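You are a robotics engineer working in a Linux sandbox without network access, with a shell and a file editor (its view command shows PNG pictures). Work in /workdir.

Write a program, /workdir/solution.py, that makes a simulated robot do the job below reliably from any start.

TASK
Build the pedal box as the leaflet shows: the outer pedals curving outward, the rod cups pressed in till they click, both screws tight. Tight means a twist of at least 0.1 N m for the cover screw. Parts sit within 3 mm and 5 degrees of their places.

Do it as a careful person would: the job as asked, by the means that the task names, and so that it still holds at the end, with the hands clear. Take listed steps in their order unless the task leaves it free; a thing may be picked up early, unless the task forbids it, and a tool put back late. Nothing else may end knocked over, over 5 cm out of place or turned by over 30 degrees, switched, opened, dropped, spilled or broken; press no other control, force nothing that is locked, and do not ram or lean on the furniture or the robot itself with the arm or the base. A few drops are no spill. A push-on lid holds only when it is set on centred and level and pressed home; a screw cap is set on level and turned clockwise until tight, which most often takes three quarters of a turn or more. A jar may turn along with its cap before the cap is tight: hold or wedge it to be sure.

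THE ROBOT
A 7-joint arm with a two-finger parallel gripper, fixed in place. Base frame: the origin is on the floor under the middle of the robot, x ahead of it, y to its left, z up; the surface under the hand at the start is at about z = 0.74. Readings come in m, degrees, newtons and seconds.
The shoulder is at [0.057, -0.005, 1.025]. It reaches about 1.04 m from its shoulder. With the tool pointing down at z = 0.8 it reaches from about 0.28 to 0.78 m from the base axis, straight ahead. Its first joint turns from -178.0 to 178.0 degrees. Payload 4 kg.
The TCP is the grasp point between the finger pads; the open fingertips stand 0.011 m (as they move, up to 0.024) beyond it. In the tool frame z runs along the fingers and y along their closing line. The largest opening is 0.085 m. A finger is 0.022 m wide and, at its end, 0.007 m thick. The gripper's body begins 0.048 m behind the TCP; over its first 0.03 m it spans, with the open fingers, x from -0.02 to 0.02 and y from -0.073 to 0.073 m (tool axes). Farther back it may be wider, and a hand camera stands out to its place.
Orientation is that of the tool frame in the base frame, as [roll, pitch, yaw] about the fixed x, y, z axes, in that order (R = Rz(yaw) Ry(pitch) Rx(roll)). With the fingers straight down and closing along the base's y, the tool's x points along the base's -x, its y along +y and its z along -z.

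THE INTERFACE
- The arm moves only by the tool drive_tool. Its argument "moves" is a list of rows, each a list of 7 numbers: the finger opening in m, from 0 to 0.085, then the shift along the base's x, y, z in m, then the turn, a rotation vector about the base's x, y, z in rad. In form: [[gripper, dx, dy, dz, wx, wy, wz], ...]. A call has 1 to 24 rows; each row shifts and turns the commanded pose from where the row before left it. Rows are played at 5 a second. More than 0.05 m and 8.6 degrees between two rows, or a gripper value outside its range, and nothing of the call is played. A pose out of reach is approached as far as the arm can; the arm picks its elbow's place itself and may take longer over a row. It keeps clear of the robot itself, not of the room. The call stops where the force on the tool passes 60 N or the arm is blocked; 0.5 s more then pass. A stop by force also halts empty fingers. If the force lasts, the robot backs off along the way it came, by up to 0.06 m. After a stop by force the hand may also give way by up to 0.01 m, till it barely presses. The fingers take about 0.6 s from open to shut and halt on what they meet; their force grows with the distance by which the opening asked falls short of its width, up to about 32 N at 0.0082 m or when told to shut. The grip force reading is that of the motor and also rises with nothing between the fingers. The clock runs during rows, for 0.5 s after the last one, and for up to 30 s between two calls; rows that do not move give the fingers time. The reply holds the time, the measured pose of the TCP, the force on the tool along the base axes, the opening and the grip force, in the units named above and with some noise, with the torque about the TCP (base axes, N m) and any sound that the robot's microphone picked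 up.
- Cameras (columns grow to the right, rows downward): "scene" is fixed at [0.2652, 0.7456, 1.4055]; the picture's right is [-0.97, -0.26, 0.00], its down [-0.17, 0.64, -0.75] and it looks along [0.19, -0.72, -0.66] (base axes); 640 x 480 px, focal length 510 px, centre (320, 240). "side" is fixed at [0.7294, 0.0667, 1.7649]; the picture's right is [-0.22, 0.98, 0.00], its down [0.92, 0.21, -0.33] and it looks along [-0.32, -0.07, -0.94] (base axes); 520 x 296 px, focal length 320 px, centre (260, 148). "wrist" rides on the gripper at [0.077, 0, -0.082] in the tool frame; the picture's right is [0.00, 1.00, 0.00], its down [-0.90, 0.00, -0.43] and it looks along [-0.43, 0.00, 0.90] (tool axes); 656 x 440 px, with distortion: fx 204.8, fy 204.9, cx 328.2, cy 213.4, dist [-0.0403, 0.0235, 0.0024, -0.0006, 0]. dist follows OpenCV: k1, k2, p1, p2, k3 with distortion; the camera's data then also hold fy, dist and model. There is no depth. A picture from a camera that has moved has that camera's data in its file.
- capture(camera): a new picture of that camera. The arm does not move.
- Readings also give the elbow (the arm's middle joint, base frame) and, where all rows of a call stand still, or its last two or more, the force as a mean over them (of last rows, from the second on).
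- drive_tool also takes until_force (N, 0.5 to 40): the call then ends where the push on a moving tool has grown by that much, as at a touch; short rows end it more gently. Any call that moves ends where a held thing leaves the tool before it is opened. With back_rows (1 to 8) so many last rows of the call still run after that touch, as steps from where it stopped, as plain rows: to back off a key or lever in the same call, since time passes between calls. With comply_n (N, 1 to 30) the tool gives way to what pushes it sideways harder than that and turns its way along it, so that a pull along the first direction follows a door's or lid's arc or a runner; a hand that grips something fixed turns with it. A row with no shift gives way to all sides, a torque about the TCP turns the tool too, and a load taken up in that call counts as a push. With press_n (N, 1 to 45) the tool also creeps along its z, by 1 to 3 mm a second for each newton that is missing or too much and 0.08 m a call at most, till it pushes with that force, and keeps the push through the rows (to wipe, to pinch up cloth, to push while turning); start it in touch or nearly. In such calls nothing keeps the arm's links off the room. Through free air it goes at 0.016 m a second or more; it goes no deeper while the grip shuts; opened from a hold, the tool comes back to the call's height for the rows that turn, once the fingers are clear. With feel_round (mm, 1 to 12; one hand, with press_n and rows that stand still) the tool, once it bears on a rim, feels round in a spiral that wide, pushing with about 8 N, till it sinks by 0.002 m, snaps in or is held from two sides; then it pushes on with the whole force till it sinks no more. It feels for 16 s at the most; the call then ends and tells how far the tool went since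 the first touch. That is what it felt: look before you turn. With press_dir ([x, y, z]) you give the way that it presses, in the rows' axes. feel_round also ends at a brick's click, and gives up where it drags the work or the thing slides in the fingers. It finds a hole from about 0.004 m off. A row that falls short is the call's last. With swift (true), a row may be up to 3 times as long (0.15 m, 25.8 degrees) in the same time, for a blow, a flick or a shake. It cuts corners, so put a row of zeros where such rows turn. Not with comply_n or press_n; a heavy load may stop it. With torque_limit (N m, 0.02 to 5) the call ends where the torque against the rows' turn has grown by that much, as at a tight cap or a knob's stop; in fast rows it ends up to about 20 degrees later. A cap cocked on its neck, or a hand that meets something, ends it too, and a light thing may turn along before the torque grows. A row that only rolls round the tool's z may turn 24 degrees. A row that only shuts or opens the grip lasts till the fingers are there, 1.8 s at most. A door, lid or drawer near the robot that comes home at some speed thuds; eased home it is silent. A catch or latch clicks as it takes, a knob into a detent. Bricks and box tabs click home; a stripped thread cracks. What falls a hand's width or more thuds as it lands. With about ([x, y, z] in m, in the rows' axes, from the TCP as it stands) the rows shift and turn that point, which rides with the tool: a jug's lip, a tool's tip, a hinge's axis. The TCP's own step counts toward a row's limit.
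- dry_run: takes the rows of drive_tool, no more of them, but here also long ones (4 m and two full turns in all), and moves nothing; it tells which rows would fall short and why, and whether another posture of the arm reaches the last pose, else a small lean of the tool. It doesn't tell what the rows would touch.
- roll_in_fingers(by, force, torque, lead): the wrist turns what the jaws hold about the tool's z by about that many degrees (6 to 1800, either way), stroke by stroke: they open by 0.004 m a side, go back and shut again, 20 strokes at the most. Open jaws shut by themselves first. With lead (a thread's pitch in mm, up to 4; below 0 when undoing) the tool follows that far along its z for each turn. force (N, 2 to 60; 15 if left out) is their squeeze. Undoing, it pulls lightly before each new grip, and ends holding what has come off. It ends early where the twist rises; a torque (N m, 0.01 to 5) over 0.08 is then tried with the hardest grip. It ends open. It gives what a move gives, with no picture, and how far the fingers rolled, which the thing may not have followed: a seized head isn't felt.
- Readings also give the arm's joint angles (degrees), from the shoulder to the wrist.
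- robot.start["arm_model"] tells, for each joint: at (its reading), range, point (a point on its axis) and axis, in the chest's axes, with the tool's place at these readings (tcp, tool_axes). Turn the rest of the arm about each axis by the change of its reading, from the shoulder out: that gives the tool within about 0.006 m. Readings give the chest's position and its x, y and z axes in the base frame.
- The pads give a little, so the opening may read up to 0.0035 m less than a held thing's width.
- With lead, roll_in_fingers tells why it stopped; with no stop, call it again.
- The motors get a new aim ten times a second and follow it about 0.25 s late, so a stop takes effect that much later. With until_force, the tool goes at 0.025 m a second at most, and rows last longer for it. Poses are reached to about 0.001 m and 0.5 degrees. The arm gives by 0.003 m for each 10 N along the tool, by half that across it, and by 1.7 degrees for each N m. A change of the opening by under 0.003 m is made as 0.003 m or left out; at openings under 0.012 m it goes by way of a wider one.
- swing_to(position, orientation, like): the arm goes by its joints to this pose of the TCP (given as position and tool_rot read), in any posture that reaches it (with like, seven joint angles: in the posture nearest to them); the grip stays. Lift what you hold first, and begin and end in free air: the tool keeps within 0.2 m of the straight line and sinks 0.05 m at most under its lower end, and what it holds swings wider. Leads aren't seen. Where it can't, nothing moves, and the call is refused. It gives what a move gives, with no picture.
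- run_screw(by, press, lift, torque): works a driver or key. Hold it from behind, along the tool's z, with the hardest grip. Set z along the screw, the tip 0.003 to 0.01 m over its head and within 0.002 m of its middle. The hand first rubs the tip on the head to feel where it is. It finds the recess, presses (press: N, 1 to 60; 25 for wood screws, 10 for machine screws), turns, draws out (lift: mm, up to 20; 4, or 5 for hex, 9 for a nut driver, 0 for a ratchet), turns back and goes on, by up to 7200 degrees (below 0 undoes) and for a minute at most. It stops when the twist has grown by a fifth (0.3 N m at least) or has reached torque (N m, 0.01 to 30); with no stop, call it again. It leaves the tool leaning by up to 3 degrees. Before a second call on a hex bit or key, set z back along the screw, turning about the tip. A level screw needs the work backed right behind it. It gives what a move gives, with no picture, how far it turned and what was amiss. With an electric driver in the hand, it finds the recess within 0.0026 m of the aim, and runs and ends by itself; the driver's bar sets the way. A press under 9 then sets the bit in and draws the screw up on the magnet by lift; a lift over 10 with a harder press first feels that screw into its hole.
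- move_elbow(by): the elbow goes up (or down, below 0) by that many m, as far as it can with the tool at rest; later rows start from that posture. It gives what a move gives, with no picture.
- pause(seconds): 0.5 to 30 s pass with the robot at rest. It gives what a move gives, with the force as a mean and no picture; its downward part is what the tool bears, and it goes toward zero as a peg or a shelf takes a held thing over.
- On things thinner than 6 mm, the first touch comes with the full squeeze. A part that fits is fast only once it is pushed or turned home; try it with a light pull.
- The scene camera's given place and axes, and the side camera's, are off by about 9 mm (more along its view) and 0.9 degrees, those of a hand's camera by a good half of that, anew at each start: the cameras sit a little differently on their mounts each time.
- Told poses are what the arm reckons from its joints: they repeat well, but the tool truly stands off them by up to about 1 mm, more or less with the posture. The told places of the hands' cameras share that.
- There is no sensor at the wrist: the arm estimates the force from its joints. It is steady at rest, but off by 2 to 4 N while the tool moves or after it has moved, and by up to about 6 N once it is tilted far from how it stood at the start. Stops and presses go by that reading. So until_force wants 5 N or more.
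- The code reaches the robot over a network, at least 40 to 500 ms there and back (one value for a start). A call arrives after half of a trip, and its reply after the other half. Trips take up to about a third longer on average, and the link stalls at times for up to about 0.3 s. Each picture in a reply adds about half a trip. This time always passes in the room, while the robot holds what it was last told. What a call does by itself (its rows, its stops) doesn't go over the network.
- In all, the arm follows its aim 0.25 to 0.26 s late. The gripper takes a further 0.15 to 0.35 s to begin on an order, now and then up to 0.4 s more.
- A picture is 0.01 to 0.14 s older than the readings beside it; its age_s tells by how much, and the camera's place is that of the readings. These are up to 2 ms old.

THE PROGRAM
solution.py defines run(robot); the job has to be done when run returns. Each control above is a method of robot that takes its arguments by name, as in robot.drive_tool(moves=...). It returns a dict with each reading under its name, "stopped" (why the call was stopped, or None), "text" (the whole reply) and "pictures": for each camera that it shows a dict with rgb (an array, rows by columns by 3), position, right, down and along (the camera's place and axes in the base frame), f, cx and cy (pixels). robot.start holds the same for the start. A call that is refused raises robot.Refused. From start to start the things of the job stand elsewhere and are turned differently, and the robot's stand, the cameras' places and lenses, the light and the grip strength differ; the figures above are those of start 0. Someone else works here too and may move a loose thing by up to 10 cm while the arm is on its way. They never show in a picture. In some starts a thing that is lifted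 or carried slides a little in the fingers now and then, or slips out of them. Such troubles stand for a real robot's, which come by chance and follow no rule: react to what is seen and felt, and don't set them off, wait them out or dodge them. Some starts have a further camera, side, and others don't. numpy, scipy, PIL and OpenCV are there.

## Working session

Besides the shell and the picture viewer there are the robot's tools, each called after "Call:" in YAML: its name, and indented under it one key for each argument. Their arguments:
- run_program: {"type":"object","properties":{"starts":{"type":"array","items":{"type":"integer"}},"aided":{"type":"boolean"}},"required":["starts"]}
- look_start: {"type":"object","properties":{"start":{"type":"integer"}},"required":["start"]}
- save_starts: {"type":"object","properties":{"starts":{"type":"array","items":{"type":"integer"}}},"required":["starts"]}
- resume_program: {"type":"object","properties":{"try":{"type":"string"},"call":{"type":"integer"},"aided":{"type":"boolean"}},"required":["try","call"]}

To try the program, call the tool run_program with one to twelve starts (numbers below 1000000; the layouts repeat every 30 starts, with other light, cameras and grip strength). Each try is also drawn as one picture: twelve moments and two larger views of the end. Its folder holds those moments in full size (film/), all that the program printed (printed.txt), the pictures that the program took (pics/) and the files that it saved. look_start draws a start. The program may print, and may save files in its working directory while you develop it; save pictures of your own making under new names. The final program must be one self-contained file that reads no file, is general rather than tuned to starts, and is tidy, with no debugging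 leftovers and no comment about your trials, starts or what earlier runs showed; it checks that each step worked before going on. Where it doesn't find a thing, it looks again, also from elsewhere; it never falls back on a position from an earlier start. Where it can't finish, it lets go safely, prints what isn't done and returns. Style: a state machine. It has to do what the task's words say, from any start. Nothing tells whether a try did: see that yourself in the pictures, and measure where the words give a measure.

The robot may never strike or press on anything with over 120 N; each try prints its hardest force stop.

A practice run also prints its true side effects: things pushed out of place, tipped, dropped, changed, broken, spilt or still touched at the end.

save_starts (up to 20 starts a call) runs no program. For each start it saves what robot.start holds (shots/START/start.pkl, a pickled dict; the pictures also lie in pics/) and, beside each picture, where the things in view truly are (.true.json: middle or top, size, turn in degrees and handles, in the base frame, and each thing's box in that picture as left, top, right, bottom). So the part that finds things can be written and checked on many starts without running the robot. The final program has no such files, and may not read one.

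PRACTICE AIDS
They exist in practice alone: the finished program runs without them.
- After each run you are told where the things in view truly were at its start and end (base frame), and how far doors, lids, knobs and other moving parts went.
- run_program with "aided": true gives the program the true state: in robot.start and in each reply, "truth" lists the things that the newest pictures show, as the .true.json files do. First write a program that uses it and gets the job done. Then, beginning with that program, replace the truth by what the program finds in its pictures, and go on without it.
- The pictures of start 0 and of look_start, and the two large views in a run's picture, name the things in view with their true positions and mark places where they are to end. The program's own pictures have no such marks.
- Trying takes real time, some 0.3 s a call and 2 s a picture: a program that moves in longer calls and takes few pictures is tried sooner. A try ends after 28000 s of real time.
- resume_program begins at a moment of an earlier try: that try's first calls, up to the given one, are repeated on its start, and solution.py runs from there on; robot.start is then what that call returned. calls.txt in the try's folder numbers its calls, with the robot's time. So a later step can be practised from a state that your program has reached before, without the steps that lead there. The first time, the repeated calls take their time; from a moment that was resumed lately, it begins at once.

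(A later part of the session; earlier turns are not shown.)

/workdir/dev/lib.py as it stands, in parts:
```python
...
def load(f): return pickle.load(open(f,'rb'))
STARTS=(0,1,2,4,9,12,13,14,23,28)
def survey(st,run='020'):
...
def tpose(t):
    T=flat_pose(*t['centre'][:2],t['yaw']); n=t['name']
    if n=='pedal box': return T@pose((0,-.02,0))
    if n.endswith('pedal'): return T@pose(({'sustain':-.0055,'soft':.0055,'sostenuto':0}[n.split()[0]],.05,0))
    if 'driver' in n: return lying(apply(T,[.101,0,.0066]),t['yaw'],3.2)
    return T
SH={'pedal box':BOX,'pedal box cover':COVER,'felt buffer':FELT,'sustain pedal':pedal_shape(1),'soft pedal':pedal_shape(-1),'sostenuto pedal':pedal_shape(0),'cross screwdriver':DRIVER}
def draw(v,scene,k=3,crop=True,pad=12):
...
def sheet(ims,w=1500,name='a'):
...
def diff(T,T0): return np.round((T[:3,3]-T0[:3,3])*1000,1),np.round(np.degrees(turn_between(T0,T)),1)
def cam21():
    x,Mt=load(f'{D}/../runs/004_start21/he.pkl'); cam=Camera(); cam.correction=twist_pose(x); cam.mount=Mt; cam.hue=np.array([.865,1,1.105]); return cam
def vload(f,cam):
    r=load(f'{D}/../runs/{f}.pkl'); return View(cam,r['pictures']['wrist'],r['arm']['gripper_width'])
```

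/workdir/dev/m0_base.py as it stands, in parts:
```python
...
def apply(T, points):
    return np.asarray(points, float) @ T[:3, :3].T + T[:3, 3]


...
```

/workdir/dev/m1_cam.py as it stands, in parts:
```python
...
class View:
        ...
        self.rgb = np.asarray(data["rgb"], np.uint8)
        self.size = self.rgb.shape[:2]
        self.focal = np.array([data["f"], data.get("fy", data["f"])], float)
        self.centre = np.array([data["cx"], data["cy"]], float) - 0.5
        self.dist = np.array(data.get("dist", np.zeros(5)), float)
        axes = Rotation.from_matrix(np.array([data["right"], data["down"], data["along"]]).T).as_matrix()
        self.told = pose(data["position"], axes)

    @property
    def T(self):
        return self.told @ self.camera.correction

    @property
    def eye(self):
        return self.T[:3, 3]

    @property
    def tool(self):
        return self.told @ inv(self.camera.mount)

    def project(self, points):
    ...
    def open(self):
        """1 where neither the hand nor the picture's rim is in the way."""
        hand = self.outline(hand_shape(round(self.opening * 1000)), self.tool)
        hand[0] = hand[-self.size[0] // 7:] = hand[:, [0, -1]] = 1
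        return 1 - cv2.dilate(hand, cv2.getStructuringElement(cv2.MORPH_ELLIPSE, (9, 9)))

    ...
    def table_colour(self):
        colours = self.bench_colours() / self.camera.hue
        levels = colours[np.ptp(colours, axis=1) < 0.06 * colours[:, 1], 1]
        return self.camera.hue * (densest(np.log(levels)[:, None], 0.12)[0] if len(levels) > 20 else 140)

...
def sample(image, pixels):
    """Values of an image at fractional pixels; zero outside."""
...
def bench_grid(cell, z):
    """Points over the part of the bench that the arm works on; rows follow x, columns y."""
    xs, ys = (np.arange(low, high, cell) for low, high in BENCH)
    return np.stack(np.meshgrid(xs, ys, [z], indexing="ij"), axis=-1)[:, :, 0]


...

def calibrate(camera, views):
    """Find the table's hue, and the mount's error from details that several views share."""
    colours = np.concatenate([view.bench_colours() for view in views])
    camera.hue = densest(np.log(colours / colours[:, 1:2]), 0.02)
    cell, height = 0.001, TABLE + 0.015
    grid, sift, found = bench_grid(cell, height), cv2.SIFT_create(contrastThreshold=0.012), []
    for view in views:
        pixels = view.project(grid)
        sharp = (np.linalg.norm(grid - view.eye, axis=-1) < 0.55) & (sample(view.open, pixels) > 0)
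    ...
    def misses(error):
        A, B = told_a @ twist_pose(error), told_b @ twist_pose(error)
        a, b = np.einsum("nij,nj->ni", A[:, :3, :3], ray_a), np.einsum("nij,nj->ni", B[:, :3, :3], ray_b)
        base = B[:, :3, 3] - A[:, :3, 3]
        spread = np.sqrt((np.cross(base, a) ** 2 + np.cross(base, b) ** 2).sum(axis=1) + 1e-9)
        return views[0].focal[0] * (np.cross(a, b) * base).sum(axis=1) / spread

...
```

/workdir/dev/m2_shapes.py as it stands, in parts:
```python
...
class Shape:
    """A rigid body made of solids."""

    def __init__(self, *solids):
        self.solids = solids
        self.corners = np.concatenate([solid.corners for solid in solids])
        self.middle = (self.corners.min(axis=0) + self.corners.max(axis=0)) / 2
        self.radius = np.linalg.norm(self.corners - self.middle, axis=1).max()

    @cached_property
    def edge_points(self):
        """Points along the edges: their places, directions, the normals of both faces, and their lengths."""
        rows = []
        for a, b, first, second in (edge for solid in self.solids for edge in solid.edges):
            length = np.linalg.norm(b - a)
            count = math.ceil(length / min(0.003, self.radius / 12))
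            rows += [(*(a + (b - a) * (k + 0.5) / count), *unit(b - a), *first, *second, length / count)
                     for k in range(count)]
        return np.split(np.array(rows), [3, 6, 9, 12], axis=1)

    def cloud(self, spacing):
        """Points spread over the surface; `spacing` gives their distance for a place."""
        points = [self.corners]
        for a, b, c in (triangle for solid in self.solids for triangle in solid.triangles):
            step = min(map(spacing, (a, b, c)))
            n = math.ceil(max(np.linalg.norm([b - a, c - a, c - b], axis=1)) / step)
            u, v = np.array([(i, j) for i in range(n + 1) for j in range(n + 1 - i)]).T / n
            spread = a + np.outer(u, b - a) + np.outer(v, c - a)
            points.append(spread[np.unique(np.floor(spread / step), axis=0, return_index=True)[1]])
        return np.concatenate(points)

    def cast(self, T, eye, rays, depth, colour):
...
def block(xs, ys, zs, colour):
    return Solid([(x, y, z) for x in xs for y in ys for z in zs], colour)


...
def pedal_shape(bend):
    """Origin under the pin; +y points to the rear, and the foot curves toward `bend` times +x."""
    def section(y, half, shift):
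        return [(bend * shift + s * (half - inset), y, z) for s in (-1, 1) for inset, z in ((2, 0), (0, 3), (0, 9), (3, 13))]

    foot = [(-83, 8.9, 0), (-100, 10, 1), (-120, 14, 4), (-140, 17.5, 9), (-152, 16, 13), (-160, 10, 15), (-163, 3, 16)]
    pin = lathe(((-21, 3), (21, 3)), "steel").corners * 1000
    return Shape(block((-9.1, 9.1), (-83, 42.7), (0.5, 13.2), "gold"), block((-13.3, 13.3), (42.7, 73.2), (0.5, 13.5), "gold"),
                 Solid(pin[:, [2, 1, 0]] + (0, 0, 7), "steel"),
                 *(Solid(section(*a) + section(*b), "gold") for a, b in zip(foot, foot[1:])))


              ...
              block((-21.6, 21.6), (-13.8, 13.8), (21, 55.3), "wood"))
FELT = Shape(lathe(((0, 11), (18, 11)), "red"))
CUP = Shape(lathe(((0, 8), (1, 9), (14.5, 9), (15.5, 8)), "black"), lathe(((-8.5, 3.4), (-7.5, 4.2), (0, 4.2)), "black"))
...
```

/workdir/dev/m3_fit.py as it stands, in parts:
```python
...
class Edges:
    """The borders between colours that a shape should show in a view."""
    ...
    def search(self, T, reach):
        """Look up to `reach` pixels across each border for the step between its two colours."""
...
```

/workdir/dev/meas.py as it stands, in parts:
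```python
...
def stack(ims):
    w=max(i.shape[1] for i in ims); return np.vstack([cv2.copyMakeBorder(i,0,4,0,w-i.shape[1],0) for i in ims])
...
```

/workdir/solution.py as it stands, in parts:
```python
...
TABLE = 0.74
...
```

```bash
cd /workdir && cat dev/lib.py dev/ex.py dev/c1.py dev/dims.py
```

```text
import sys,pickle,glob,os,time
D=os.path.dirname(os.path.abspath(__file__))
for f in sorted(glob.glob(D+'/m[0-9]*_*.py')): exec(compile(open(f).read(),f,'exec'))
exec(open(D+'/ex.py').read())
np.set_printoptions(precision=4,suppress=True,linewidth=160)
def load(f): return pickle.load(open(f,'rb'))
STARTS=(0,1,2,4,9,12,13,14,23,28)
def survey(st,run='020'):
    s,rs=load(f'{D}/../runs/{run}_start{st}/survey.pkl'); cam=Camera()
    V=[View(cam,r['pictures']['wrist'],r['arm']['gripper_width']) for r in rs]
    M=np.array([inv(Tof(r['arm']))@v.told for r,v in zip(rs,V)])
    cam.mount=pose(M[:,:3,3].mean(0),Rotation.from_matrix(M[:,:3,:3]).mean().as_matrix())
    f=f'{D}/../runs/{run}_start{st}/cal.pkl'
    if os.path.exists(f): cam.correction,cam.hue=load(f)
    truth={}
    for r in rs:
        for t in r['truth']: truth[(t['name'],tuple(t['centre']))]=t
    return s,cam,V,list(truth.values())
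def tpose(t):
    T=flat_pose(*t['centre'][:2],t['yaw']); n=t['name']
    if n=='pedal box': return T@pose((0,-.02,0))
    if n.endswith('pedal'): return T@pose(({'sustain':-.0055,'soft':.0055,'sostenuto':0}[n.split()[0]],.05,0))
    if 'driver' in n: return lying(apply(T,[.101,0,.0066]),t['yaw'],3.2)
    return T
SH={'pedal box':BOX,'pedal box cover':COVER,'felt buffer':FELT,'sustain pedal':pedal_shape(1),'soft pedal':pedal_shape(-1),'sostenuto pedal':pedal_shape(0),'cross screwdriver':DRIVER}
def draw(v,scene,k=3,crop=True,pad=12):
    im=cv2.resize(v.rgb[:,:,::-1],None,fx=k,fy=k,interpolation=cv2.INTER_CUBIC); P=[]
    for i,(sh,T) in enumerate(scene):
        e=Edges(v,sh,T,scene[:i]+scene[i+1:])
        if not len(e.points): continue
        e.search(T,2); px=v.project(apply(T,e.points)); m=e.misses(apply(T,e.points))
        if i==0: P=px
        for p,f,d in zip(px,e.found,m): cv2.circle(im,tuple(((p+.5)*k-.5).round().astype(int).tolist()),1 if k>3 else 0,(0,255,0) if f and abs(d)<1 else (255,0,255),-1)
    if crop and len(P):
        a=np.maximum(0,(P.min(0)-pad)*k).astype(int); b=((P.max(0)+pad)*k).astype(int); im=im[a[1]:b[1],a[0]:b[0]]
    return im
def sheet(ims,w=1500,name='a'):
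    rows=[[]]
    for im in ims:
        if rows[-1] and sum(i.shape[1]+2 for i in rows[-1])+im.shape[1]>w: rows.append([])
        rows[-1].append(im[:,:w])
    out=[]
    for r in rows:
        h=max(i.shape[0] for i in r); r=np.hstack([cv2.copyMakeBorder(i,0,h-i.shape[0]+2,0,2,0) for i in r]); out.append(cv2.copyMakeBorder(r,0,0,0,max(0,w+4-r.shape[1]),0)[:,:w+4])
    cv2.imwrite(f'{D}/../tmp/{name}.png',np.vstack(out))
def diff(T,T0): return np.round((T[:3,3]-T0[:3,3])*1000,1),np.round(np.degrees(turn_between(T0,T)),1)
def cam21():
    x,Mt=load(f'{D}/../runs/004_start21/he.pkl'); cam=Camera(); cam.correction=twist_pose(x); cam.mount=Mt; cam.hue=np.array([.865,1,1.105]); return cam
def vload(f,cam):
    r=load(f'{D}/../runs/{f}.pkl'); return View(cam,r['pictures']['wrist'],r['arm']['gripper_width'])
import pickle, time
MOUNT = pose((0.077,0,-0.082), np.array([[0,1,0],[-0.9021,0,-0.4315],[-0.4315,0,0.9021]]).T)
def Tof(r): return pose(r['position'], Rotation.from_euler('xyz', r['tool_rot'], degrees=True).as_matrix())
class Ex:
    def __init__(s, robot):
        s.r=robot; s.last=robot.start; s.T=Tof(s.last); s.g=0.085
        s.k=Kinematics(robot.start if 'arm_model' in robot.start else pickle.load(open('/workdir/shots/0/start.pkl','rb')))
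    def go(s,T=None,g=None,step=0.04,ang=7.5,hold=0,**kw):
        T=s.T if T is None else T
        if g is not None: s.g=g
        rv=turn_between(s.T,T); d=T[:3,3]-s.T[:3,3]
        n=max(1,int(np.ceil(max(np.linalg.norm(d)/step,np.degrees(np.linalg.norm(rv))/ang))))
        rows=[[s.g,*(d/n),*(rv/n)]]*n+[[s.g,0,0,0,0,0,0]]*hold
        for i in range(0,len(rows),24):
            s.last=s.r.drive_tool(moves=[list(map(float,x)) for x in rows[i:i+24]],**kw)
            if s.last['stopped']: print('STOP',s.last['stopped']); break
        s.T=T
        if s.last['stopped'] or np.linalg.norm(Tof(s.last)[:3,3]-T[:3,3])>0.006 or 'press_n' in kw: s.T=Tof(s.last)
        return s.last
    def swing(s,T):
        b=s.k.best(T)
        if b is None: print('no ik'); return None
        try: s.last=s.r.swing_to(position=T[:3,3].tolist(),orientation=Rotation.from_matrix(T[:3,:3]).as_euler('xyz',degrees=True).tolist(),like=b[1].tolist())
        except s.r.Refused as e: print('refused',e); return None
        s.T=T
        s.want=b[1]
        return s.last
    def err(s,T=None):
        T=s.T if T is None else T
        M=Tof(s.last); return np.round((M[:3,3]-T[:3,3])*1000,1),np.round(np.degrees(turn_between(T,M)),2)
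    def show(s,tag=''):
        r=s.last
        extra=[l for l in r['text'].split('\n') if l.split(':')[0] not in ('time','position','tool_rot','ft_force','torque','gripper_width','finger_force','joint angles','elbow','chest position','chest axes',"joints allow a turn about the tool's z of")]
        print(tag,r['time'],r['position'],r['tool_rot'],'F',r['ft_force'],'M',r['torque'],'w',r['gripper_width'],r['finger_force'],extra)
    def snap(s,name,cam='wrist'):
        r=s.r.capture(camera=cam); r['arm']=s.last
        pickle.dump(r,open(f'{name}.pkl','wb'))
        return r
def cam_view(p,yaw,pitch=0):
    "tool pose with the camera at p, looking down, pitched ahead by pitch"
    R=hand_axes(yaw,pitch-25.56); return pose(np.array(p)-R@MOUNT[:3,3],R)

def exact(a,T,n=2,**kw):
    a.go(T,hold=1,**kw)
    for _ in range(n):
        M=Tof(a.last); e=T[:3,3]-M[:3,3]; w=turn_between(M,T)
        if np.linalg.norm(e)<0.0003 and np.degrees(np.linalg.norm(w))<0.15: break
        a.last=a.r.drive_tool(moves=[[a.g,*e.tolist(),*w.tolist()],[a.g,0,0,0,0,0,0]])
    return a.err(T)
def up(T,h): return shifted(T,[0,0,h])
def high(T,z=0.92): return pose([T[0,3],T[1,3],z],T[:3,:3])
def tipz(w): return 0.011+math.sqrt(.0575**2-(w/2-.0057)**2)-.044
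def lying(shoulder,head,dip=0):
    s=level(head)*math.cos(math.radians(dip))-Z*math.sin(math.radians(dip)); y=np.cross(Z,level(head))
    return pose(shoulder,np.array([np.cross(y,-s),y,-s]).T)
def tilted(C,head,theta,x0,w,clear=0.001):
    R=hand_axes(head+180,-theta); c=C[:3,3]+x0*level(head); c[2]=TABLE+clear
    return pose(c-R@[-0.011,0,tipz(w)],R)
def relocate(a,p,head,q,head2,w,flip=0,z=0.7665,along=0):
    G=pose([*(np.array(p)+along*level(head)[:2]),z],hand_axes(head+flip)); P=pose([*(np.array(q)+along*level(head2)[:2]),z+0.0003],hand_axes(head2+flip))
    a.swing(high(G,.88)); a.go(up(G,.03),g=w+0.012); exact(a,G); a.go(g=0.0,hold=1); a.show('grip')
    a.go(high(G,.88)); a.swing(high(P,.88)); a.go(up(P,.01)); exact(a,P); a.go(g=w+0.012,hold=1); a.go(high(P,.88))
def tr(r,*names): print([(t['name'],t['centre'],t['yaw'],t['tilt']) for t in r['truth'] if any(n in t['name'] for n in names)])
SURVEY=[(0.50,0.32,1.00,270,25),(0.52,-0.03,1.02,270,0),(0.44,-0.2,1.02,180,-10),(0.44,0.03,1.02,180,-10),(0.44,0.26,1.02,180,-10),(0.44,0.48,1.02,190,-10),
 (0.66,0.46,1.03,190,-20),(0.70,0.24,1.03,180,-20),(0.72,0.02,1.03,180,-20),(0.70,-0.2,1.03,170,-20),(0.52,-0.14,1.0,90,30),(0.52,0.2,1.02,90,0),(0.52,0.08,1.03,150,-45)]
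def run(robot):
    a=Ex(robot); out=[]; truth={}
    for i,(x,y,z,yaw,lean) in enumerate(SURVEY):
        R=hand_axes(yaw,lean); T=pose(np.array([x,y,z])-R@MOUNT[:3,3],R)
        if a.swing(T) is None: continue
        a.last=robot.pause(seconds=0.5)
        r=robot.capture(camera='wrist'); r['arm']={k:v for k,v in a.last.items() if k not in('truth','pictures')}; out.append(r)
    pickle.dump((robot.start,out),open('survey.pkl','wb'))
from lib import *
from collections import defaultdict
name=sys.argv[1]; acc=defaultdict(list); tones=defaultdict(list)
sh=SH[name]
ids=[]
for si,so in enumerate(sh.solids):
    for a,b,*_ in so.edges:
        n=math.ceil(np.linalg.norm(b-a)/min(0.003,sh.radius/12)); ids+=[(si,tuple((a*1000).round(1)),tuple((b*1000).round(1)))]*n
from scipy.spatial import cKDTree
tree=cKDTree(sh.edge_points[0])
for st in STARTS:
    if st==2: continue
    s,cam,V,truth=survey(st)
    scene={t['name']:(SH[t['name']],tpose(t)) for t in truth if t['name'] in SH}
    if name not in scene: continue
    oth=[x for k,x in scene.items() if k!=name]
    T,sup=fit(V,sh,scene[name][1],(.02,.02,.0001,0,0,.3),oth)
    for v in V:
        if np.linalg.norm(v.eye-T[:3,3])>.45: continue
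        e=Edges(v,sh,T,oth)
        if not len(e.points): continue
        e.search(T,3); W=apply(T,e.points); m=e.misses(W); g=np.stack([(e.misses(W+1e-5*T[:3,k])-m)/1e-2 for k in range(3)],1)
        for i,mm,gg,f,c in zip(tree.query(e.points)[1],m,g,e.found,e.colours.T):
            si,a,b=ids[i]; a=np.array(a); b=np.array(b); d=unit(b-a); ax=np.abs(d).argmax()
            if np.abs(d).max()>.999:
                mid=(a+b)/2; sg=np.ones(3)
                if 'box' in name or 'sost' in name:
                    if mid[0]<0: sg[0]=-1
                key=('xyz'[ax],tuple('-' if k==ax else float((mid*sg)[k]) for k in range(3)),'/'.join(sorted(COLOURS[x] for x in c)))
                acc[key].append((*(gg*sg),mm,f))
        px=v.project(W)
        for k,sg in ((0,-1),(1,1)):
            for c,t in zip(e.colours[k],sample(v.tones,px+sg*2*e.normal)): tones[COLOURS[c]].append(t)
for key,r in sorted(acc.items(),key=lambda kv:-len(kv[1]))[:int(sys.argv[2])]:
    r=np.array(r); fr=r[:,4].mean(); r=r[r[:,4]>0]; x=np.zeros(3)
    for _ in range(10):
        w=1/(1+((r[:,3]+r[:,:3]@x)/.6)**2); x=-np.linalg.solve(r[:,:3].T*w@r[:,:3]+3*np.eye(3),r[:,:3].T*w@r[:,3])
    print(key,len(r),round(fr,2),np.round(x,1),round(np.median(np.abs(r[:,3]+r[:,:3]@x)),2))
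for c,t in tones.items(): print(c,len(t),np.percentile(t,[20,50,80],axis=0).round(2).tolist())
```

```bash
cd /workdir/dev && cat > t.py <<'E'
from lib import *
for st in STARTS:
    s,cam,V,truth=survey(st)
    scene={t['name']:(SH[t['name']],tpose(t)) for t in truth if t['name'] in SH and 'felt' not in t['name']}
    out=[]
    for n in scene:
        if not n.endswith('pedal'): continue
        oth=[x for k,x in scene.items() if k!=n]
        T,sup=fit(V,*scene[n],FLAT,oth)
        out.append((n[:4],*diff(T,scene[n][1]),round(sup,2)))
    print(st,out)
s,cam,V,truth=survey(9)
scene={t['name']:(SH[t['name']],tpose(t)) for t in truth if t['name'] in SH and 'felt' not in t['name']}
ims=[]
for n in ('sustain pedal','sostenuto pedal','soft pedal'):
    oth=[x for k,x in scene.items() if k!=n]
    T,sup=fit(V,*scene[n],FLAT,oth)
    vs=sorted(V,key=lambda v:np.linalg.norm(v.eye-T[:3,3]))[:3]
    ims+=[draw(v,[(scene[n][0],T)]+oth,k=3) for v in vs]
sheet(ims)
E
python t.py
```

```text
0 [('soft', array([-0.5,  0.4,  0. ]), array([0., 0., 0.]), 0.78), ('sost', array([-0.4, -0.2, -0.2]), array([ 0. ,  0. , -0.4]), 0.71), ('sust', array([-0.4,  0.1, -0.2]), array([ 0. ,  0. , -0.1]), 0.72)]
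1 [('soft', array([-0.8,  0.3,  0.8]), array([ 0. ,  0. , -0.1]), 0.71), ('sost', array([-1.3,  1. ,  0.6]), array([ 0. ,  0. , -0.2]), 0.71), ('sust', array([-1.3,  0.1,  1. ]), array([ 0. ,  0. , -0.1]), 0.69)]
2 [('soft', array([ 0.9,  0.4, -2.5]), array([ 0. ,  0. , -0.2]), 0.7), ('sost', array([ 0.3,  0.4, -3.1]), array([0., 0., 0.]), 0.69), ('sust', array([ 0.9,  0.1, -2.5]), array([ 0.,  0., -0.]), 0.69)]
4 [('soft', array([-0.7,  0.9, -0.5]), array([ 0. ,  0. , -0.3]), 0.74), ('sost', array([-1.1,  0.2, -0.3]), array([0. , 0. , 0.1]), 0.67), ('sust', array([-1.9, -0.2, -0.1]), array([ 0.,  0., -0.]), 0.81)]
9 [('soft', array([-0.1, -0.4, -0.8]), array([ 0. ,  0. , -0.5]), 0.79), ('sost', array([-0.5,  0.2, -0.8]), array([0. , 0. , 0.2]), 0.69), ('sust', array([-0.9, -0.7, -0.7]), array([ 0.,  0., -0.]), 0.7)]
12 [('soft', array([-0.3,  1.9, -0.3]), array([ 0. ,  0. , -0.5]), 0.76), ('sost', array([-0.5,  1.1, -0.1]), array([ 0.,  0., -0.]), 0.72), ('sust', array([-0.6,  0.5,  0.2]), array([ 0. ,  0. , -0.1]), 0.8)]
13 [('soft', array([-1.5,  0.2,  0.3]), array([ 0. ,  0. , -0.3]), 0.69), ('sost', array([-0.9, -0.2, -0. ]), array([ 0. ,  0. , -0.2]), 0.74), ('sust', array([-1.2, -0.7,  0.3]), array([0. , 0. , 0.1]), 0.7)]
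14 [('soft', array([ 0.3, -0.8,  0.7]), array([0. , 0. , 0.2]), 0.74), ('sost', array([-0.3, -0.9,  0.1]), array([0., 0., 0.]), 0.69), ('sust', array([-0.1, -1.4,  0.6]), array([ 0. ,  0. , -0.5]), 0.71)]
23 [('soft', array([-1.8,  0.1, -0.7]), array([ 0. ,  0. , -0.3]), 0.72), ('sost', array([-1.3, -0. , -0.6]), array([ 0. ,  0. , -0.2]), 0.65), ('sust', array([-1.4, -0.3, -0.9]), array([ 0. ,  0. , -0.1]), 0.75)]
28 [('soft', array([-1.7,  0.4,  0.1]), array([ 0. ,  0. , -0.5]), 0.68), ('sost', array([-1. , -0.3,  0.2]), array([0. , 0. , 0.6]), 0.63), ('sust', array([-1.4, -0.6,  0.2]), array([0. , 0. , 0.1]), 0.69)]
```

View /workdir/tmp/a.png

```text
read_image /workdir/tmp/a.png failed: ret.returncode=1, ret.stderr=b'convert: the picture is 1504x4473 pixels; each side may be at most 4096\n'
```

```bash
cd /workdir/dev && cat > t.py <<'E'
from lib import *
cam=cam21()
s=load('../shots/21/start.pkl')
import json
truth=json.load(open(glob.glob('../shots/21/pics/*scene.true.json')[0]))
truth=truth if isinstance(truth,list) else truth['things']
scene={t['name']:(SH[t['name']],tpose(t)) for t in truth if t['name'] in SH and 'felt' not in t['name']}
V=[vload(f'004_start21/ped{i}',cam) for i in (0,2,3,4,5)]
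ims=[]
for n in ('sustain pedal','sostenuto pedal','soft pedal'):
    oth=[x for k,x in scene.items() if k!=n]
    T,sup=fit(V,*scene[n],FLAT,oth); print(n,diff(T,scene[n][1]),sup)
    def q(v):
        p=v.project(apply(T,[0,-.12,0])); return np.linalg.norm(v.eye-apply(T,[0,-.12,0]))+(1-sample(v.open,p[None])[0])
    vs=sorted(V,key=q)[:2]
    for v in vs:
        im=draw(v,[(scene[n][0],T)]+oth,k=4,crop=False)
        p=(v.project(apply(T,[0,-.12,0]))*4).astype(int); a=np.maximum(p-240,0)
        ims.append(im[a[1]:a[1]+480,a[0]:a[0]+480])
sheet(ims)
E
python t.py
```

```text
sustain pedal (array([-1.4, -0.3, -0.6]), array([0. , 0. , 0.2])) 0.5987815267604231
sostenuto pedal (array([-0.4, -0.6, -1.1]), array([0. , 0. , 0.1])) 0.6242693986208576
soft pedal (array([-0.4,  1.2, -1.6]), array([0., 0., 0.])) 0.46596043494695544
```

View /workdir/tmp/a.png

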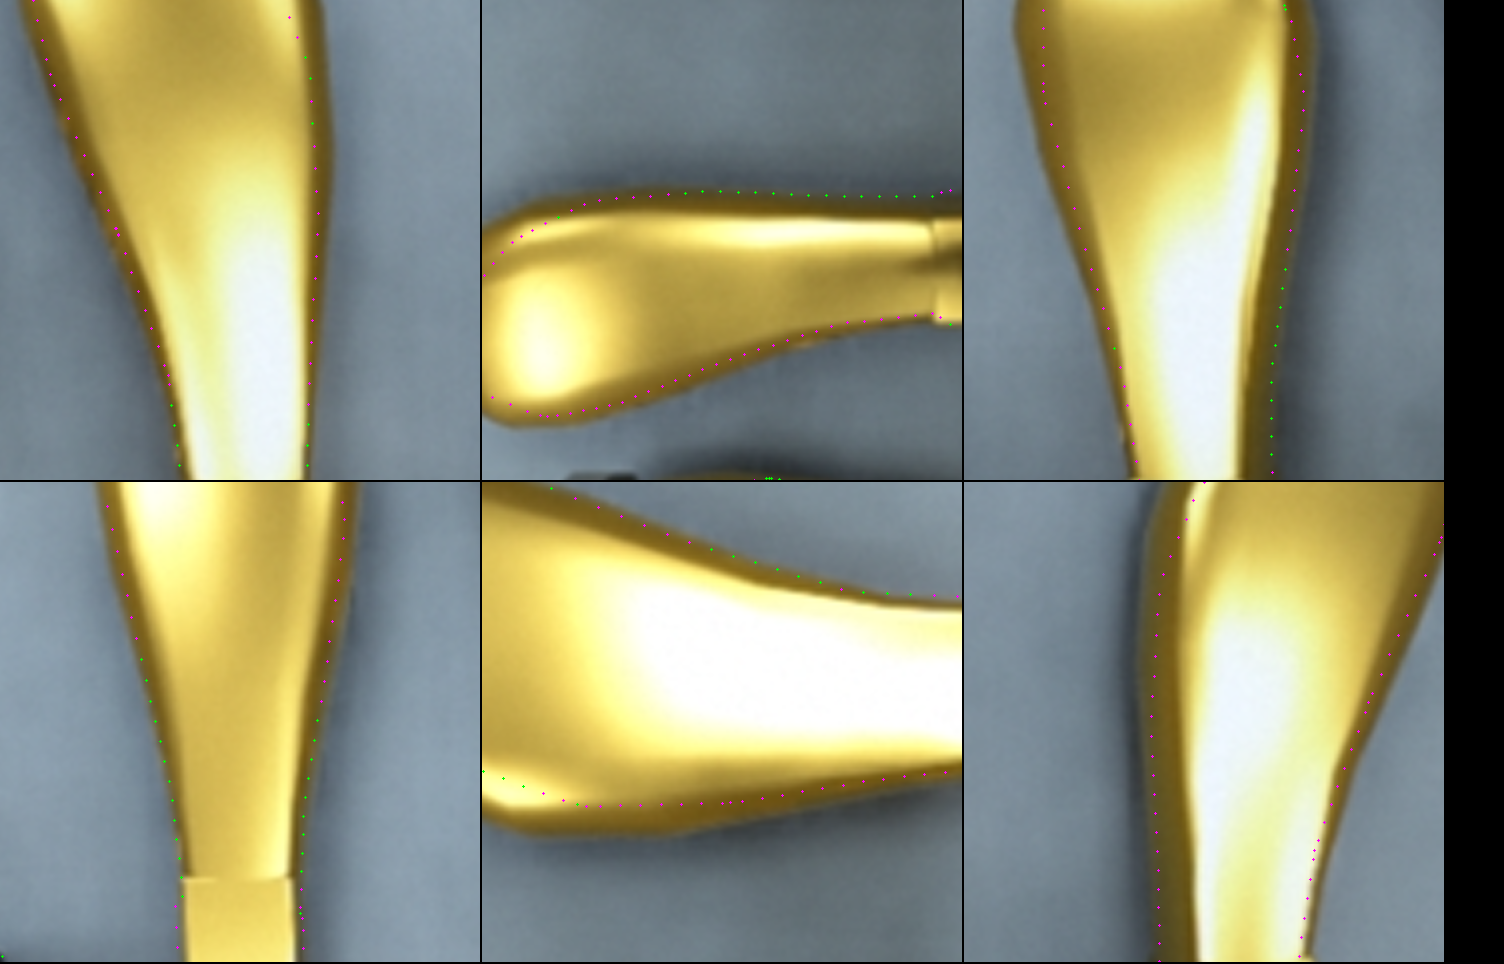

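```bash
cd /workdir/dev && cat > t.py <<'E'
from lib import *
from collections import defaultdict
acc=defaultdict(list)
for st in STARTS:
    if st==2: continue
    s,cam,V,truth=survey(st)
    scene={t['name']:(SH[t['name']],tpose(t)) for t in truth if t['name'] in SH and 'felt' not in t['name']}
    for n,b in (('sustain pedal',1),('sostenuto pedal',0),('soft pedal',-1)):
        oth=[x for k,x in scene.items() if k!=n]; sh=scene[n][0]
        T,sup=fit(V,*scene[n],(.02,.02,.001,0,0,.0003),oth)
        for v in V:
            if np.linalg.norm(v.eye-T[:3,3])>.42: continue
            e=Edges(v,sh,T,oth)
            if not len(e.points): continue
            e.search(T,4); W=apply(T,e.points); m=e.misses(W); g=np.stack([(e.misses(W+1e-5*T[:3,k])-m)/1e-2 for k in range(3)],1)
            for p,mm,gg,f in zip(e.points*1000,m,g,e.found):
                if p[1]<-84 and f:
                    c=np.interp(p[1],[-163,-160,-152,-140,-120,-100,-83],[16,15,13,9,4,1,0])*b
                    s_=b or 1
                    acc[(abs(b),int(-p[1]//10)*10+5,int(np.sign(p[0]-c)*s_))].append((gg[0]*s_,gg[1],gg[2],mm,p[0]*s_,p[2]))
for k,r in sorted(acc.items()):
    r=np.array(r); x=np.zeros(3)
    for _ in range(10):
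        w=1/(1+((r[:,3]+r[:,:3]@x)/.6)**2); x=-np.linalg.solve(r[:,:3].T*w@r[:,:3]+np.diag([1,1 if k[1]>155 else 300,3]),r[:,:3].T*w@r[:,3])
    print(k,len(r),'x',np.round(np.median(r[:,4]),1),np.round(x,1),round(np.median(np.abs(r[:,3]+r[:,:3]@x)),2))
E
python t.py
```

```text
(0, 85, -1) 81 x -9.0 [-0.7  0.   0.8] 0.36
(0, 85, 1) 90 x 9.0 [0.5 0.  0.3] 0.37
(0, 95, -1) 190 x -9.5 [-0.7  0.   1. ] 0.38
(0, 95, 1) 195 x 9.5 [0.6 0.  0.5] 0.39
(0, 105, -1) 183 x -10.3 [-0.8 -0.   1. ] 0.34
(0, 105, 1) 183 x 10.3 [0.9 0.  0.6] 0.39
(0, 115, -1) 188 x -12.6 [-0.6  0.   1. ] 0.28
(0, 115, 1) 183 x 12.6 [0.7 0.  0.6] 0.46
(0, 125, -1) 185 x -14.2 [-1.  0.  1.] 0.26
(0, 125, 1) 181 x 14.2 [1.3 0.  0.8] 0.41
(0, 135, -1) 175 x -16.2 [-1.   0.   0.9] 0.25
(0, 135, 1) 174 x 16.2 [1.4 0.  0.8] 0.38
(0, 145, -1) 224 x -16.8 [-1.4 -0.   0.9] 0.34
(0, 145, 1) 230 x 16.8 [1.7 0.  0.7] 0.5
(0, 155, -1) 270 x -13.8 [-2.6 -0.   1.1] 0.73
(0, 155, 1) 264 x 14.9 [ 3.5 -0.   0.8] 0.78
(0, 165, -1) 181 x -6.5 [-2.4 -3.   0.5] 1.02
(0, 165, 1) 193 x 7.8 [ 2.6 -3.5  0.3] 0.82
(1, 85, -1) 135 x -8.9 [-0.7  0.   0.8] 0.54
(1, 85, 1) 126 x 9.1 [0.7 0.  0.8] 0.46
(1, 95, -1) 286 x -9.0 [-0.6  0.   1. ] 0.46
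(1, 95, 1) 291 x 10.1 [0.7 0.  0.9] 0.43
(1, 105, -1) 286 x -9.1 [-0.7 -0.   1. ] 0.43
(1, 105, 1) 341 x 12.1 [0.9 0.  1. ] 0.43
(1, 115, -1) 276 x -9.6 [-0.6  0.   1.1] 0.28
(1, 115, 1) 292 x 15.8 [0.9 0.  0.9] 0.3
(1, 125, -1) 295 x -9.5 [-1.1  0.   1.3] 0.37
(1, 125, 1) 371 x 18.5 [1.3 0.  1. ] 0.29
(1, 135, -1) 245 x -8.8 [-1.6 -0.   1.1] 0.34
(1, 135, 1) 259 x 23.8 [0.7 0.  0.9] 0.27
(1, 145, -1) 369 x -6.8 [-2.5 -0.   1.1] 0.51
(1, 145, 1) 341 x 26.8 [0.8 0.  1. ] 0.33
(1, 155, -1) 388 x -1.1 [-4.4 -0.   1. ] 0.64
(1, 155, 1) 364 x 28.2 [ 1.3 -0.   0.9] 0.65
(1, 165, -1) 300 x 9.3 [-3.2 -1.8  0.9] 1.32
(1, 165, 0) 3 x 16.0 [-0.  -0.2 -0. ] 0.43
(1, 165, 1) 298 x 22.8 [ 3.6 -2.   0.3] 1.16
```

```bash
cd /workdir/dev && python - <<'E'
import re
s=open('m2_shapes.py').read()
s=s.replace("((2, 0), (0, 3), (0, 9), (3, 13))]","((2, 0.5), (0, 3.5), (0, 10), (3, 14))]")
s=s.replace("foot = [(-83, 8.9, 0), (-100, 10, 1), (-120, 14, 4), (-140, 17.5, 9), (-152, 16, 13), (-160, 10, 15), (-163, 3, 16)]",
"foot = [(-83, 9.4, 0), (-100, 10.7, 1), (-120, 14.9, 4.1), (-140, 18.9, 8.4), (-152, 19.3, 11.5), (-160, 15, 13.5), (-166, 7, 15)]")
open('m2_shapes.py','w').write(s)
E
cat > t.py <<'E'
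from lib import *
ims=[]
for st in map(int,sys.argv[1:]):
    s,cam,V,truth=survey(st)
    g=bench_grid(.001,TABLE+.005); acc=0; W=0
    for v in V:
        px=v.project(g); d=np.linalg.norm(g-v.eye,axis=-1)
        w=sample(v.open,px)*((v.eye[2]-TABLE)/d)**6
        acc=acc+sample(v.tones,px)*w[...,None]; W=W+w
    ims.append(np.clip(acc/(W[...,None]+1e-9)*140,0,255).astype(np.uint8)[::-1,::-1,::-1])
    if st==9: print([(t['name'],t['centre'],t['size']) for t in truth if t['name'] not in SH and 'cup' not in t['name'] and 'screw' not in t['name']])
sheet(ims,w=1150)
E
python t.py 9 13
```

```text
[('parts block', [0.708, 0.13, 0.751], [0.21, 0.036, 0.022]), ('hammer head', [0.482, 0.589, 0.778], [0.011, 0.077, 0.034]), ('red plug', [0.52, -0.323, 0.747], [0.014, 0.014, 0.048]), ('black plug', [0.442, -0.311, 0.747], [0.014, 0.014, 0.048]), ('yellow plug', [0.559, -0.329, 0.747], [0.014, 0.014, 0.052]), ('white plug', [0.402, -0.341, 0.747], [0.016, 0.014, 0.051]), ('blue plug', [0.481, -0.351, 0.747], [0.014, 0.014, 0.048]), ('hammer head', [0.526, 0.589, 0.778], [0.011, 0.077, 0.022]), ('hammer head', [0.57, 0.589, 0.778], [0.011, 0.077, 0.017]), ('peg board', [0.57, 0.59, 0.761], [0.1, 0.22, 0.042]), ('hammer head', [0.614, 0.589, 0.778], [0.011, 0.077, 0.04]), ('hammer head', [0.658, 0.589, 0.778], [0.011, 0.077, 0.028]), ('leaflet', [0.91, 0.19, 0.873], [0.42, 0.193, 0.265])]
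```

View /workdir/tmp/a.png

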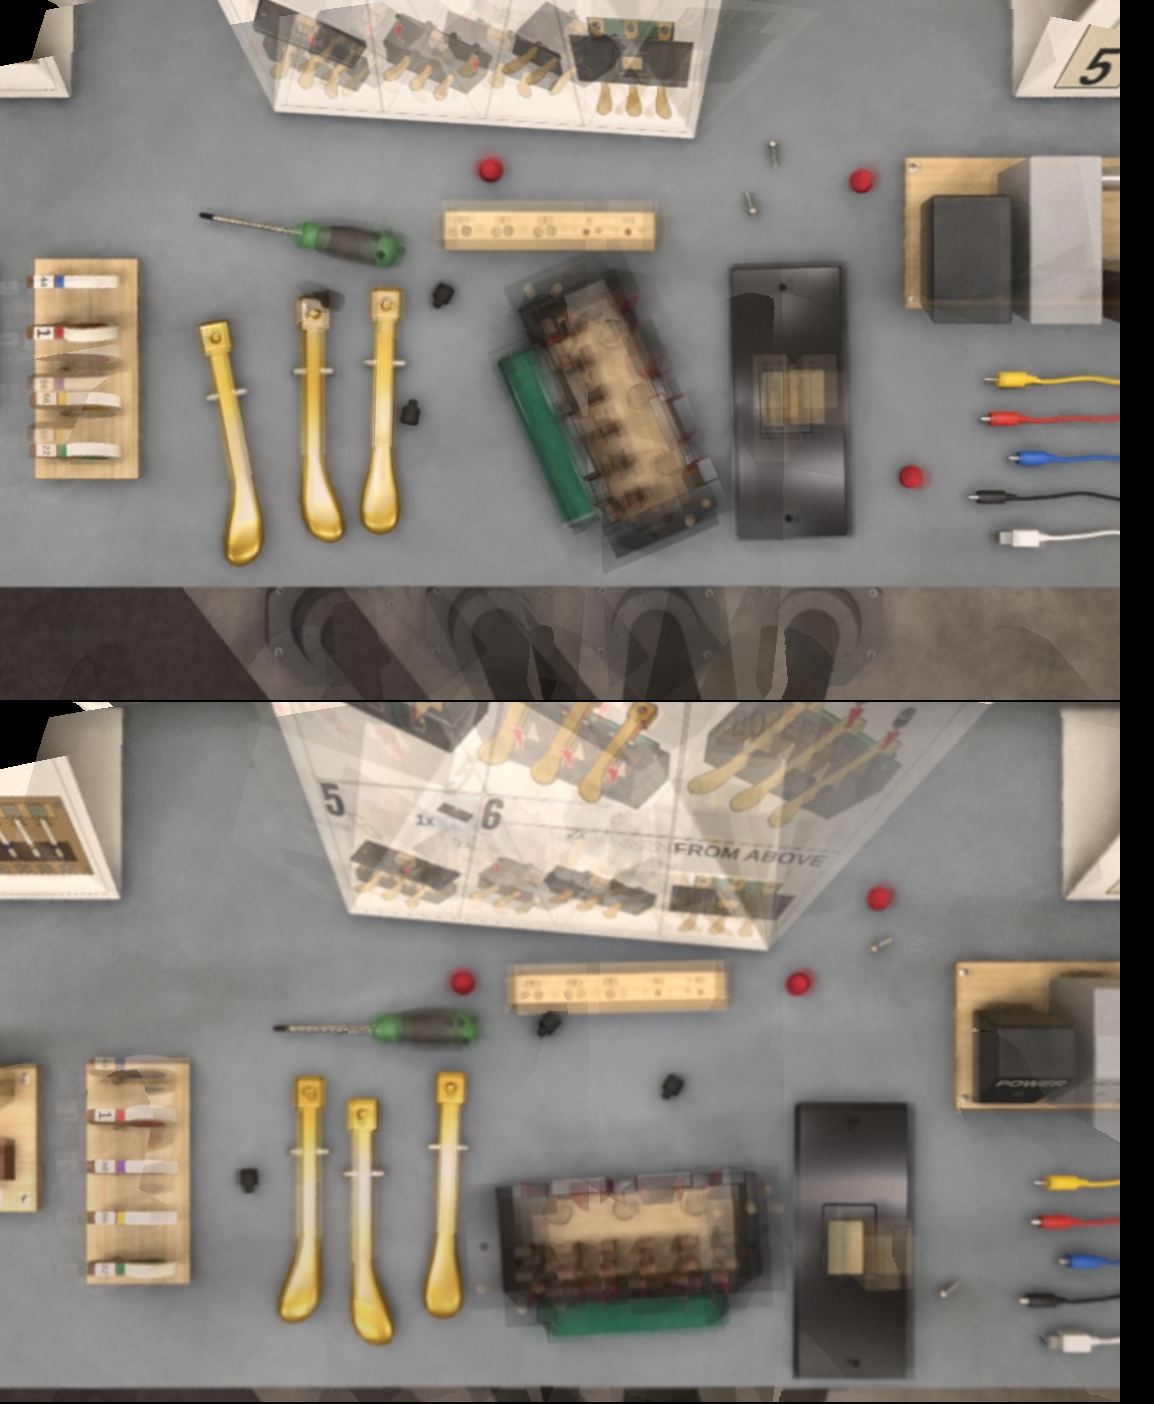

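```bash
cd /workdir
cd dev && cat > t.py <<'E'
from lib import *
import json
np.set_printoptions(precision=3)
for st in range(30):
    tr_={}
    for f in glob.glob(f'../shots/{st}/pics/*.true.json'):
        t=json.load(open(f)); t=t if isinstance(t,list) else t['things']
        for x in t: tr_[(x['name'],tuple(x['centre']))]=x
    t=list(tr_.values())
    box=[x for x in t if x['name']=='pedal box'][0]
    odd=[(x['name'][:7],round(x['centre'][2]-.74,3),x['tilt']) for x in t if ('cup' in x['name'] and abs(x['centre'][2]-.749)>.0015 or 'cup' in x['name'] and abs(x['tilt']-90)>5) or (x['name']=='cover screw' and x['centre'][2]>.746) or (x['name'].endswith('pedal') and x['tilt']>1)]
    print(st,box['centre'][:2],box['yaw'],sum('cup' in x['name'] for x in t),sum(x['name']=='cover screw' for x in t),odd)
print(set(x['name'] for x in t))
E
python t.py; cat e6.py e8.py e9.py e16.py | head -90
```

```text
0 [0.407, -0.022] 10.0 3 2 []
1 [0.465, 0.126] -88.0 3 2 [('rod cup', 0.023, 90)]
2 [0.583, 0.066] -91.0 3 2 [('rod cup', 0.012, 180)]
3 [0.549, 0.07] -91.0 3 2 []
4 [0.542, 0.16] -89.0 3 2 [('rod cup', 0.012, 180)]
5 [0.593, 0.108] -94.0 3 2 []
6 [0.594, 0.144] -94.0 3 2 [('rod cup', 0.023, 90)]
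7 [0.535, 0.18] -90.0 3 2 []
8 [0.535, 0.03] -90.0 3 2 [('rod cup', 0.023, 92), ('rod cup', 0.023, 90)]
9 [0.523, 0.081] 24.0 3 0 [('rod cup', 0.023, 90)]
10 [0.471, 0.106] 172.0 3 2 []
11 [0.502, 0.166] -100.0 3 2 [('rod cup', 0.021, 75), ('rod cup', 0.023, 91)]
12 [0.475, 0.187] 176.0 3 2 [('rod cup', 0.013, 119)]
13 [0.391, 0.05] 94.0 3 2 []
14 [0.529, 0.081] 23.0 3 2 [('rod cup', 0.023, 90)]
15 [0.485, 0.18] -90.0 3 2 []
16 [0.485, 0.13] -90.0 3 2 []
17 [0.514, 0.255] 180.0 3 2 [('rod cup', 0.011, 41), ('rod cup', 0.013, 121)]
18 [0.529, 0.076] -86.0 3 2 []
19 [0.535, 0.13] -90.0 3 2 []
20 [0.461, 0.263] -179.0 3 1 [('rod cup', 0.024, 89)]
21 [0.535, 0.13] -90.0 3 2 []
22 [0.635, 0.08] -90.0 3 2 [('rod cup', 0.01, 84)]
23 [0.536, 0.175] -91.0 3 2 [('rod cup', 0.013, 117)]
24 [0.585, 0.024] -90.0 3 2 []
25 [0.424, 0.006] 3.0 3 2 [('rod cup', 0.013, 116)]
26 [0.588, 0.129] 89.0 3 2 []
27 [0.46, 0.221] -39.0 3 2 [('rod cup', 0.023, 90)]
28 [0.611, 0.141] -90.0 3 2 [('rod cup', 0.023, 89)]
29 [0.469, 0.066] 98.0 3 2 [('rod cup', 0.023, 90)]
{'sostenuto pedal', 'cover screw', 'parts block', 'sustain pedal', 'felt buffer', 'cross screwdriver', 'soft pedal', 'pedal box cover', 'rod cup', 'pedal box'}
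def run(robot):
    a=Ex(robot)
    C=lying([0.58+0.0035,0.40,0.749],0)
    G=tilted(C,0,55,-0.0135,0.018)
    a.swing(high(G,.88)); a.go(up(G,.03),g=0.03); print(exact(a,G)); a.show('at'); a.snap('c0'); a.go(g=0.0,hold=1); a.show('grip'); a.snap('c1')
    a.go(high(G,.88)); a.snap('c2')
    H=inv(C)@G
    for yaw in (0,180):
        P=flat_pose(0.590,0.128,yaw,0.783)@H
        if P[0,2]>0: break
    print(P,a.k.best(P))
    a.swing(high(P,.90)); a.snap('c3'); print(exact(a,up(P,.012))); a.show('over'); tr(a.snap('c4'),'cup','pedal')
    a.go(up(P,-.008),step=0.002,until_force=6,hold=0); a.show('touch'); tr(a.snap('c5'),'cup','pedal')
    for f in (10,20,30):
        a.go(hold=8,press_n=f,press_dir=[0,0,-1]); a.show('press'); tr(a.snap(f'c6{f}'),'cup','sosten')
    a.go(up(a.T,0.007),step=0.002,hold=2); a.show('pull');tr(a.snap('c7'),'cup','sosten')
    a.go(g=0.03,hold=1); a.go(high(P,.88)); tr(a.snap('c8'),'cup','pedal')
def run(robot):
    a=Ex(robot); a.g=0.02
    G=pose([0.5137,0.2448,0.8168+0.0243],hand_axes(-120))
    a.swing(high(G,.90)); a.go(up(G,.02),g=0.02); print(exact(a,G)); a.show('at'); a.snap('r0')
    for i in range(4):
        t=time.time()
        a.last=robot.roll_in_fingers(by=1080,force=15,torque=0.15,lead=0.8); a.show('roll'); print(time.time()-t, [k for k in a.last if k not in ('text',)][9:],a.last['stopped']); tr(a.snap(f'r{i+1}'),'screw','cover')
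    a.T=Tof(a.last); a.go(high(a.T,.88),g=0.03); tr(a.snap('r9'),'screw','box')
def run(robot):
    a=Ex(robot); a.g=0.02
    a.last=robot.drive_tool(moves=[[0.02,0,0,0.01,0,0,0],[0.02,0,0,0,0,0,0]]); a.T=Tof(a.last)
    G=pose([0.5137,0.2448,0.8110+0.0243],hand_axes(-120))
    a.go(up(G,.01),g=0.02); print(exact(a,G)); a.show('at'); a.snap('r0')
    for i in range(3):
        t=time.time()
        a.last=robot.roll_in_fingers(by=1080,force=15,torque=0.15,lead=0.8); a.show('roll'); print(time.time()-t,a.last['stopped']); tr(a.snap(f'r{i+1}'),'screw','cover')
        if a.last['stopped']: break
    a.T=Tof(a.last); a.go(high(a.T,.88),g=0.03); tr(a.snap('r9'),'screw','box')
def run(robot):
    a=Ex(robot); a.g=0.0
    G=pose([0.6549,0.3472,0.7642],Rotation.from_euler('xyz',[-180,-55,90.3],degrees=True).as_matrix())
    D=lying([0.6553,0.513,0.7466],90,3.2); H=inv(D)@G
    S=np.array([0.5132,0.2447,0.8155])
    def at(yaw,h): return pose(S+[0,0,h],rot(Z,yaw))@H
    def state(n):
        m=[robot.pause(seconds=0.5)['torque'][2] for _ in range(n)]
        r=a.snap('x'); t=Tof(a.last)@inv(H)
        print(round(heading(t[:3,0])),[t['yaw'] for t in r['truth'] if t['name']=='cover screw' and t['centre'][1]>0.2],round(float(np.mean(m)),2),end=' | ')
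    def turn(d):
        T=Tof(a.last); tip=(T@inv(H))[:3,3]
        a.last=robot.drive_tool(moves=[[0,0,0,0,0,0,math.radians(d/3)]]*3,about=(tip-T[:3,3]).tolist(),press_n=12,press_dir=[0,0,-1])
    a.go(at(140,.03),ang=5); S=S+[-0.0005,0.0003,0]; exact(a,at(140,.008))
    a.go(at(140,-.008),step=0.001,until_force=6)
    a.go(hold=5,press_n=12,press_dir=[0,0,-1])
    for i in range(22): turn(6); state(6)
    print()
    for i in range(22): turn(-6); state(6)
```

```bash
cd /workdir/dev && python - <<'E'
s=open('m1_cam.py').read()
i=s.index('def calibrate')
open('old_cal.py','w').write(s[i:])
s=s[:i].rstrip()+"\n"
s=s.replace('''    @property
    def tones(self):
        """The picture in multiples of the table's colour."""
        return self.rgb / self.table_colour.astype(np.float32)
''','''    @cached_property
    def tones(self):
        """The picture in multiples of the table's colour."""
        return self.rgb / self.table_colour.astype(np.float32)

    @cached_property
    def hues(self):
        """A mask for each of the HUES."""
        r, g, b = cv2.GaussianBlur(self.tones, (0, 0), 0.6).transpose(2, 0, 1) + 0.01
        plain = np.maximum(np.abs(r - g), np.abs(b - g))
        masks = {"table": (plain < 0.075 * g) & (g > 0.58) & (g < 1.25), "black": (g < 0.55) & (plain < 0.12),
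                 "red": r > 1.8 * g, "warm": (r > 1.45 * b) & (r > g) & (r < 1.8 * g) & (r > 0.5),
                 "green": (g > 1.2 * r) & (g > b)}
        return {hue: (mask * self.open).astype(np.float32) for hue, mask in masks.items()}
''')
s=s.replace('"""A mask for each of the HUES."""','"""A mask for each family of colours."""')
open('m1_cam.py','w').write(s)
s=open('m2_shapes.py').read()
s=s.replace('FELT = Shape','BLOCK = Shape(block((-105, 105), (-18, 18), (0.5, 22), "wood"))\nFELT = Shape')
open('m2_shapes.py','w').write(s)
s=open('lib.py').read()
s=s.replace("SH={","SH={'parts block':BLOCK,")
open('lib.py','w').write(s)
E
cat > t.py <<'E'
from lib import *
ims=[]
for st in STARTS[int(sys.argv[1]):int(sys.argv[2])]:
    s,cam,V,truth=survey(st)
    g=bench_grid(.002,TABLE+.012); W=0; acc={}
    for v in V:
        px=v.project(g); d=np.linalg.norm(g-v.eye,axis=-1)
        w=sample(v.open,px)*((v.eye[2]-TABLE)/d)**3; W=W+w
        for h,m in v.hues.items(): acc[h]=acc.get(h,0)+sample(m,px)*w
    col={'table':(255,255,255),'black':(255,80,0),'red':(0,0,255),'warm':(0,220,255),'green':(0,255,0)}
    ims.append(np.clip(sum((acc[h]/(W+1e-9))[...,None]*col[h] for h in col),0,255).astype(np.uint8)[::-1,::-1])
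sheet(ims,w=1700)
E
python t.py 0 9
```

```text
(no output)
```

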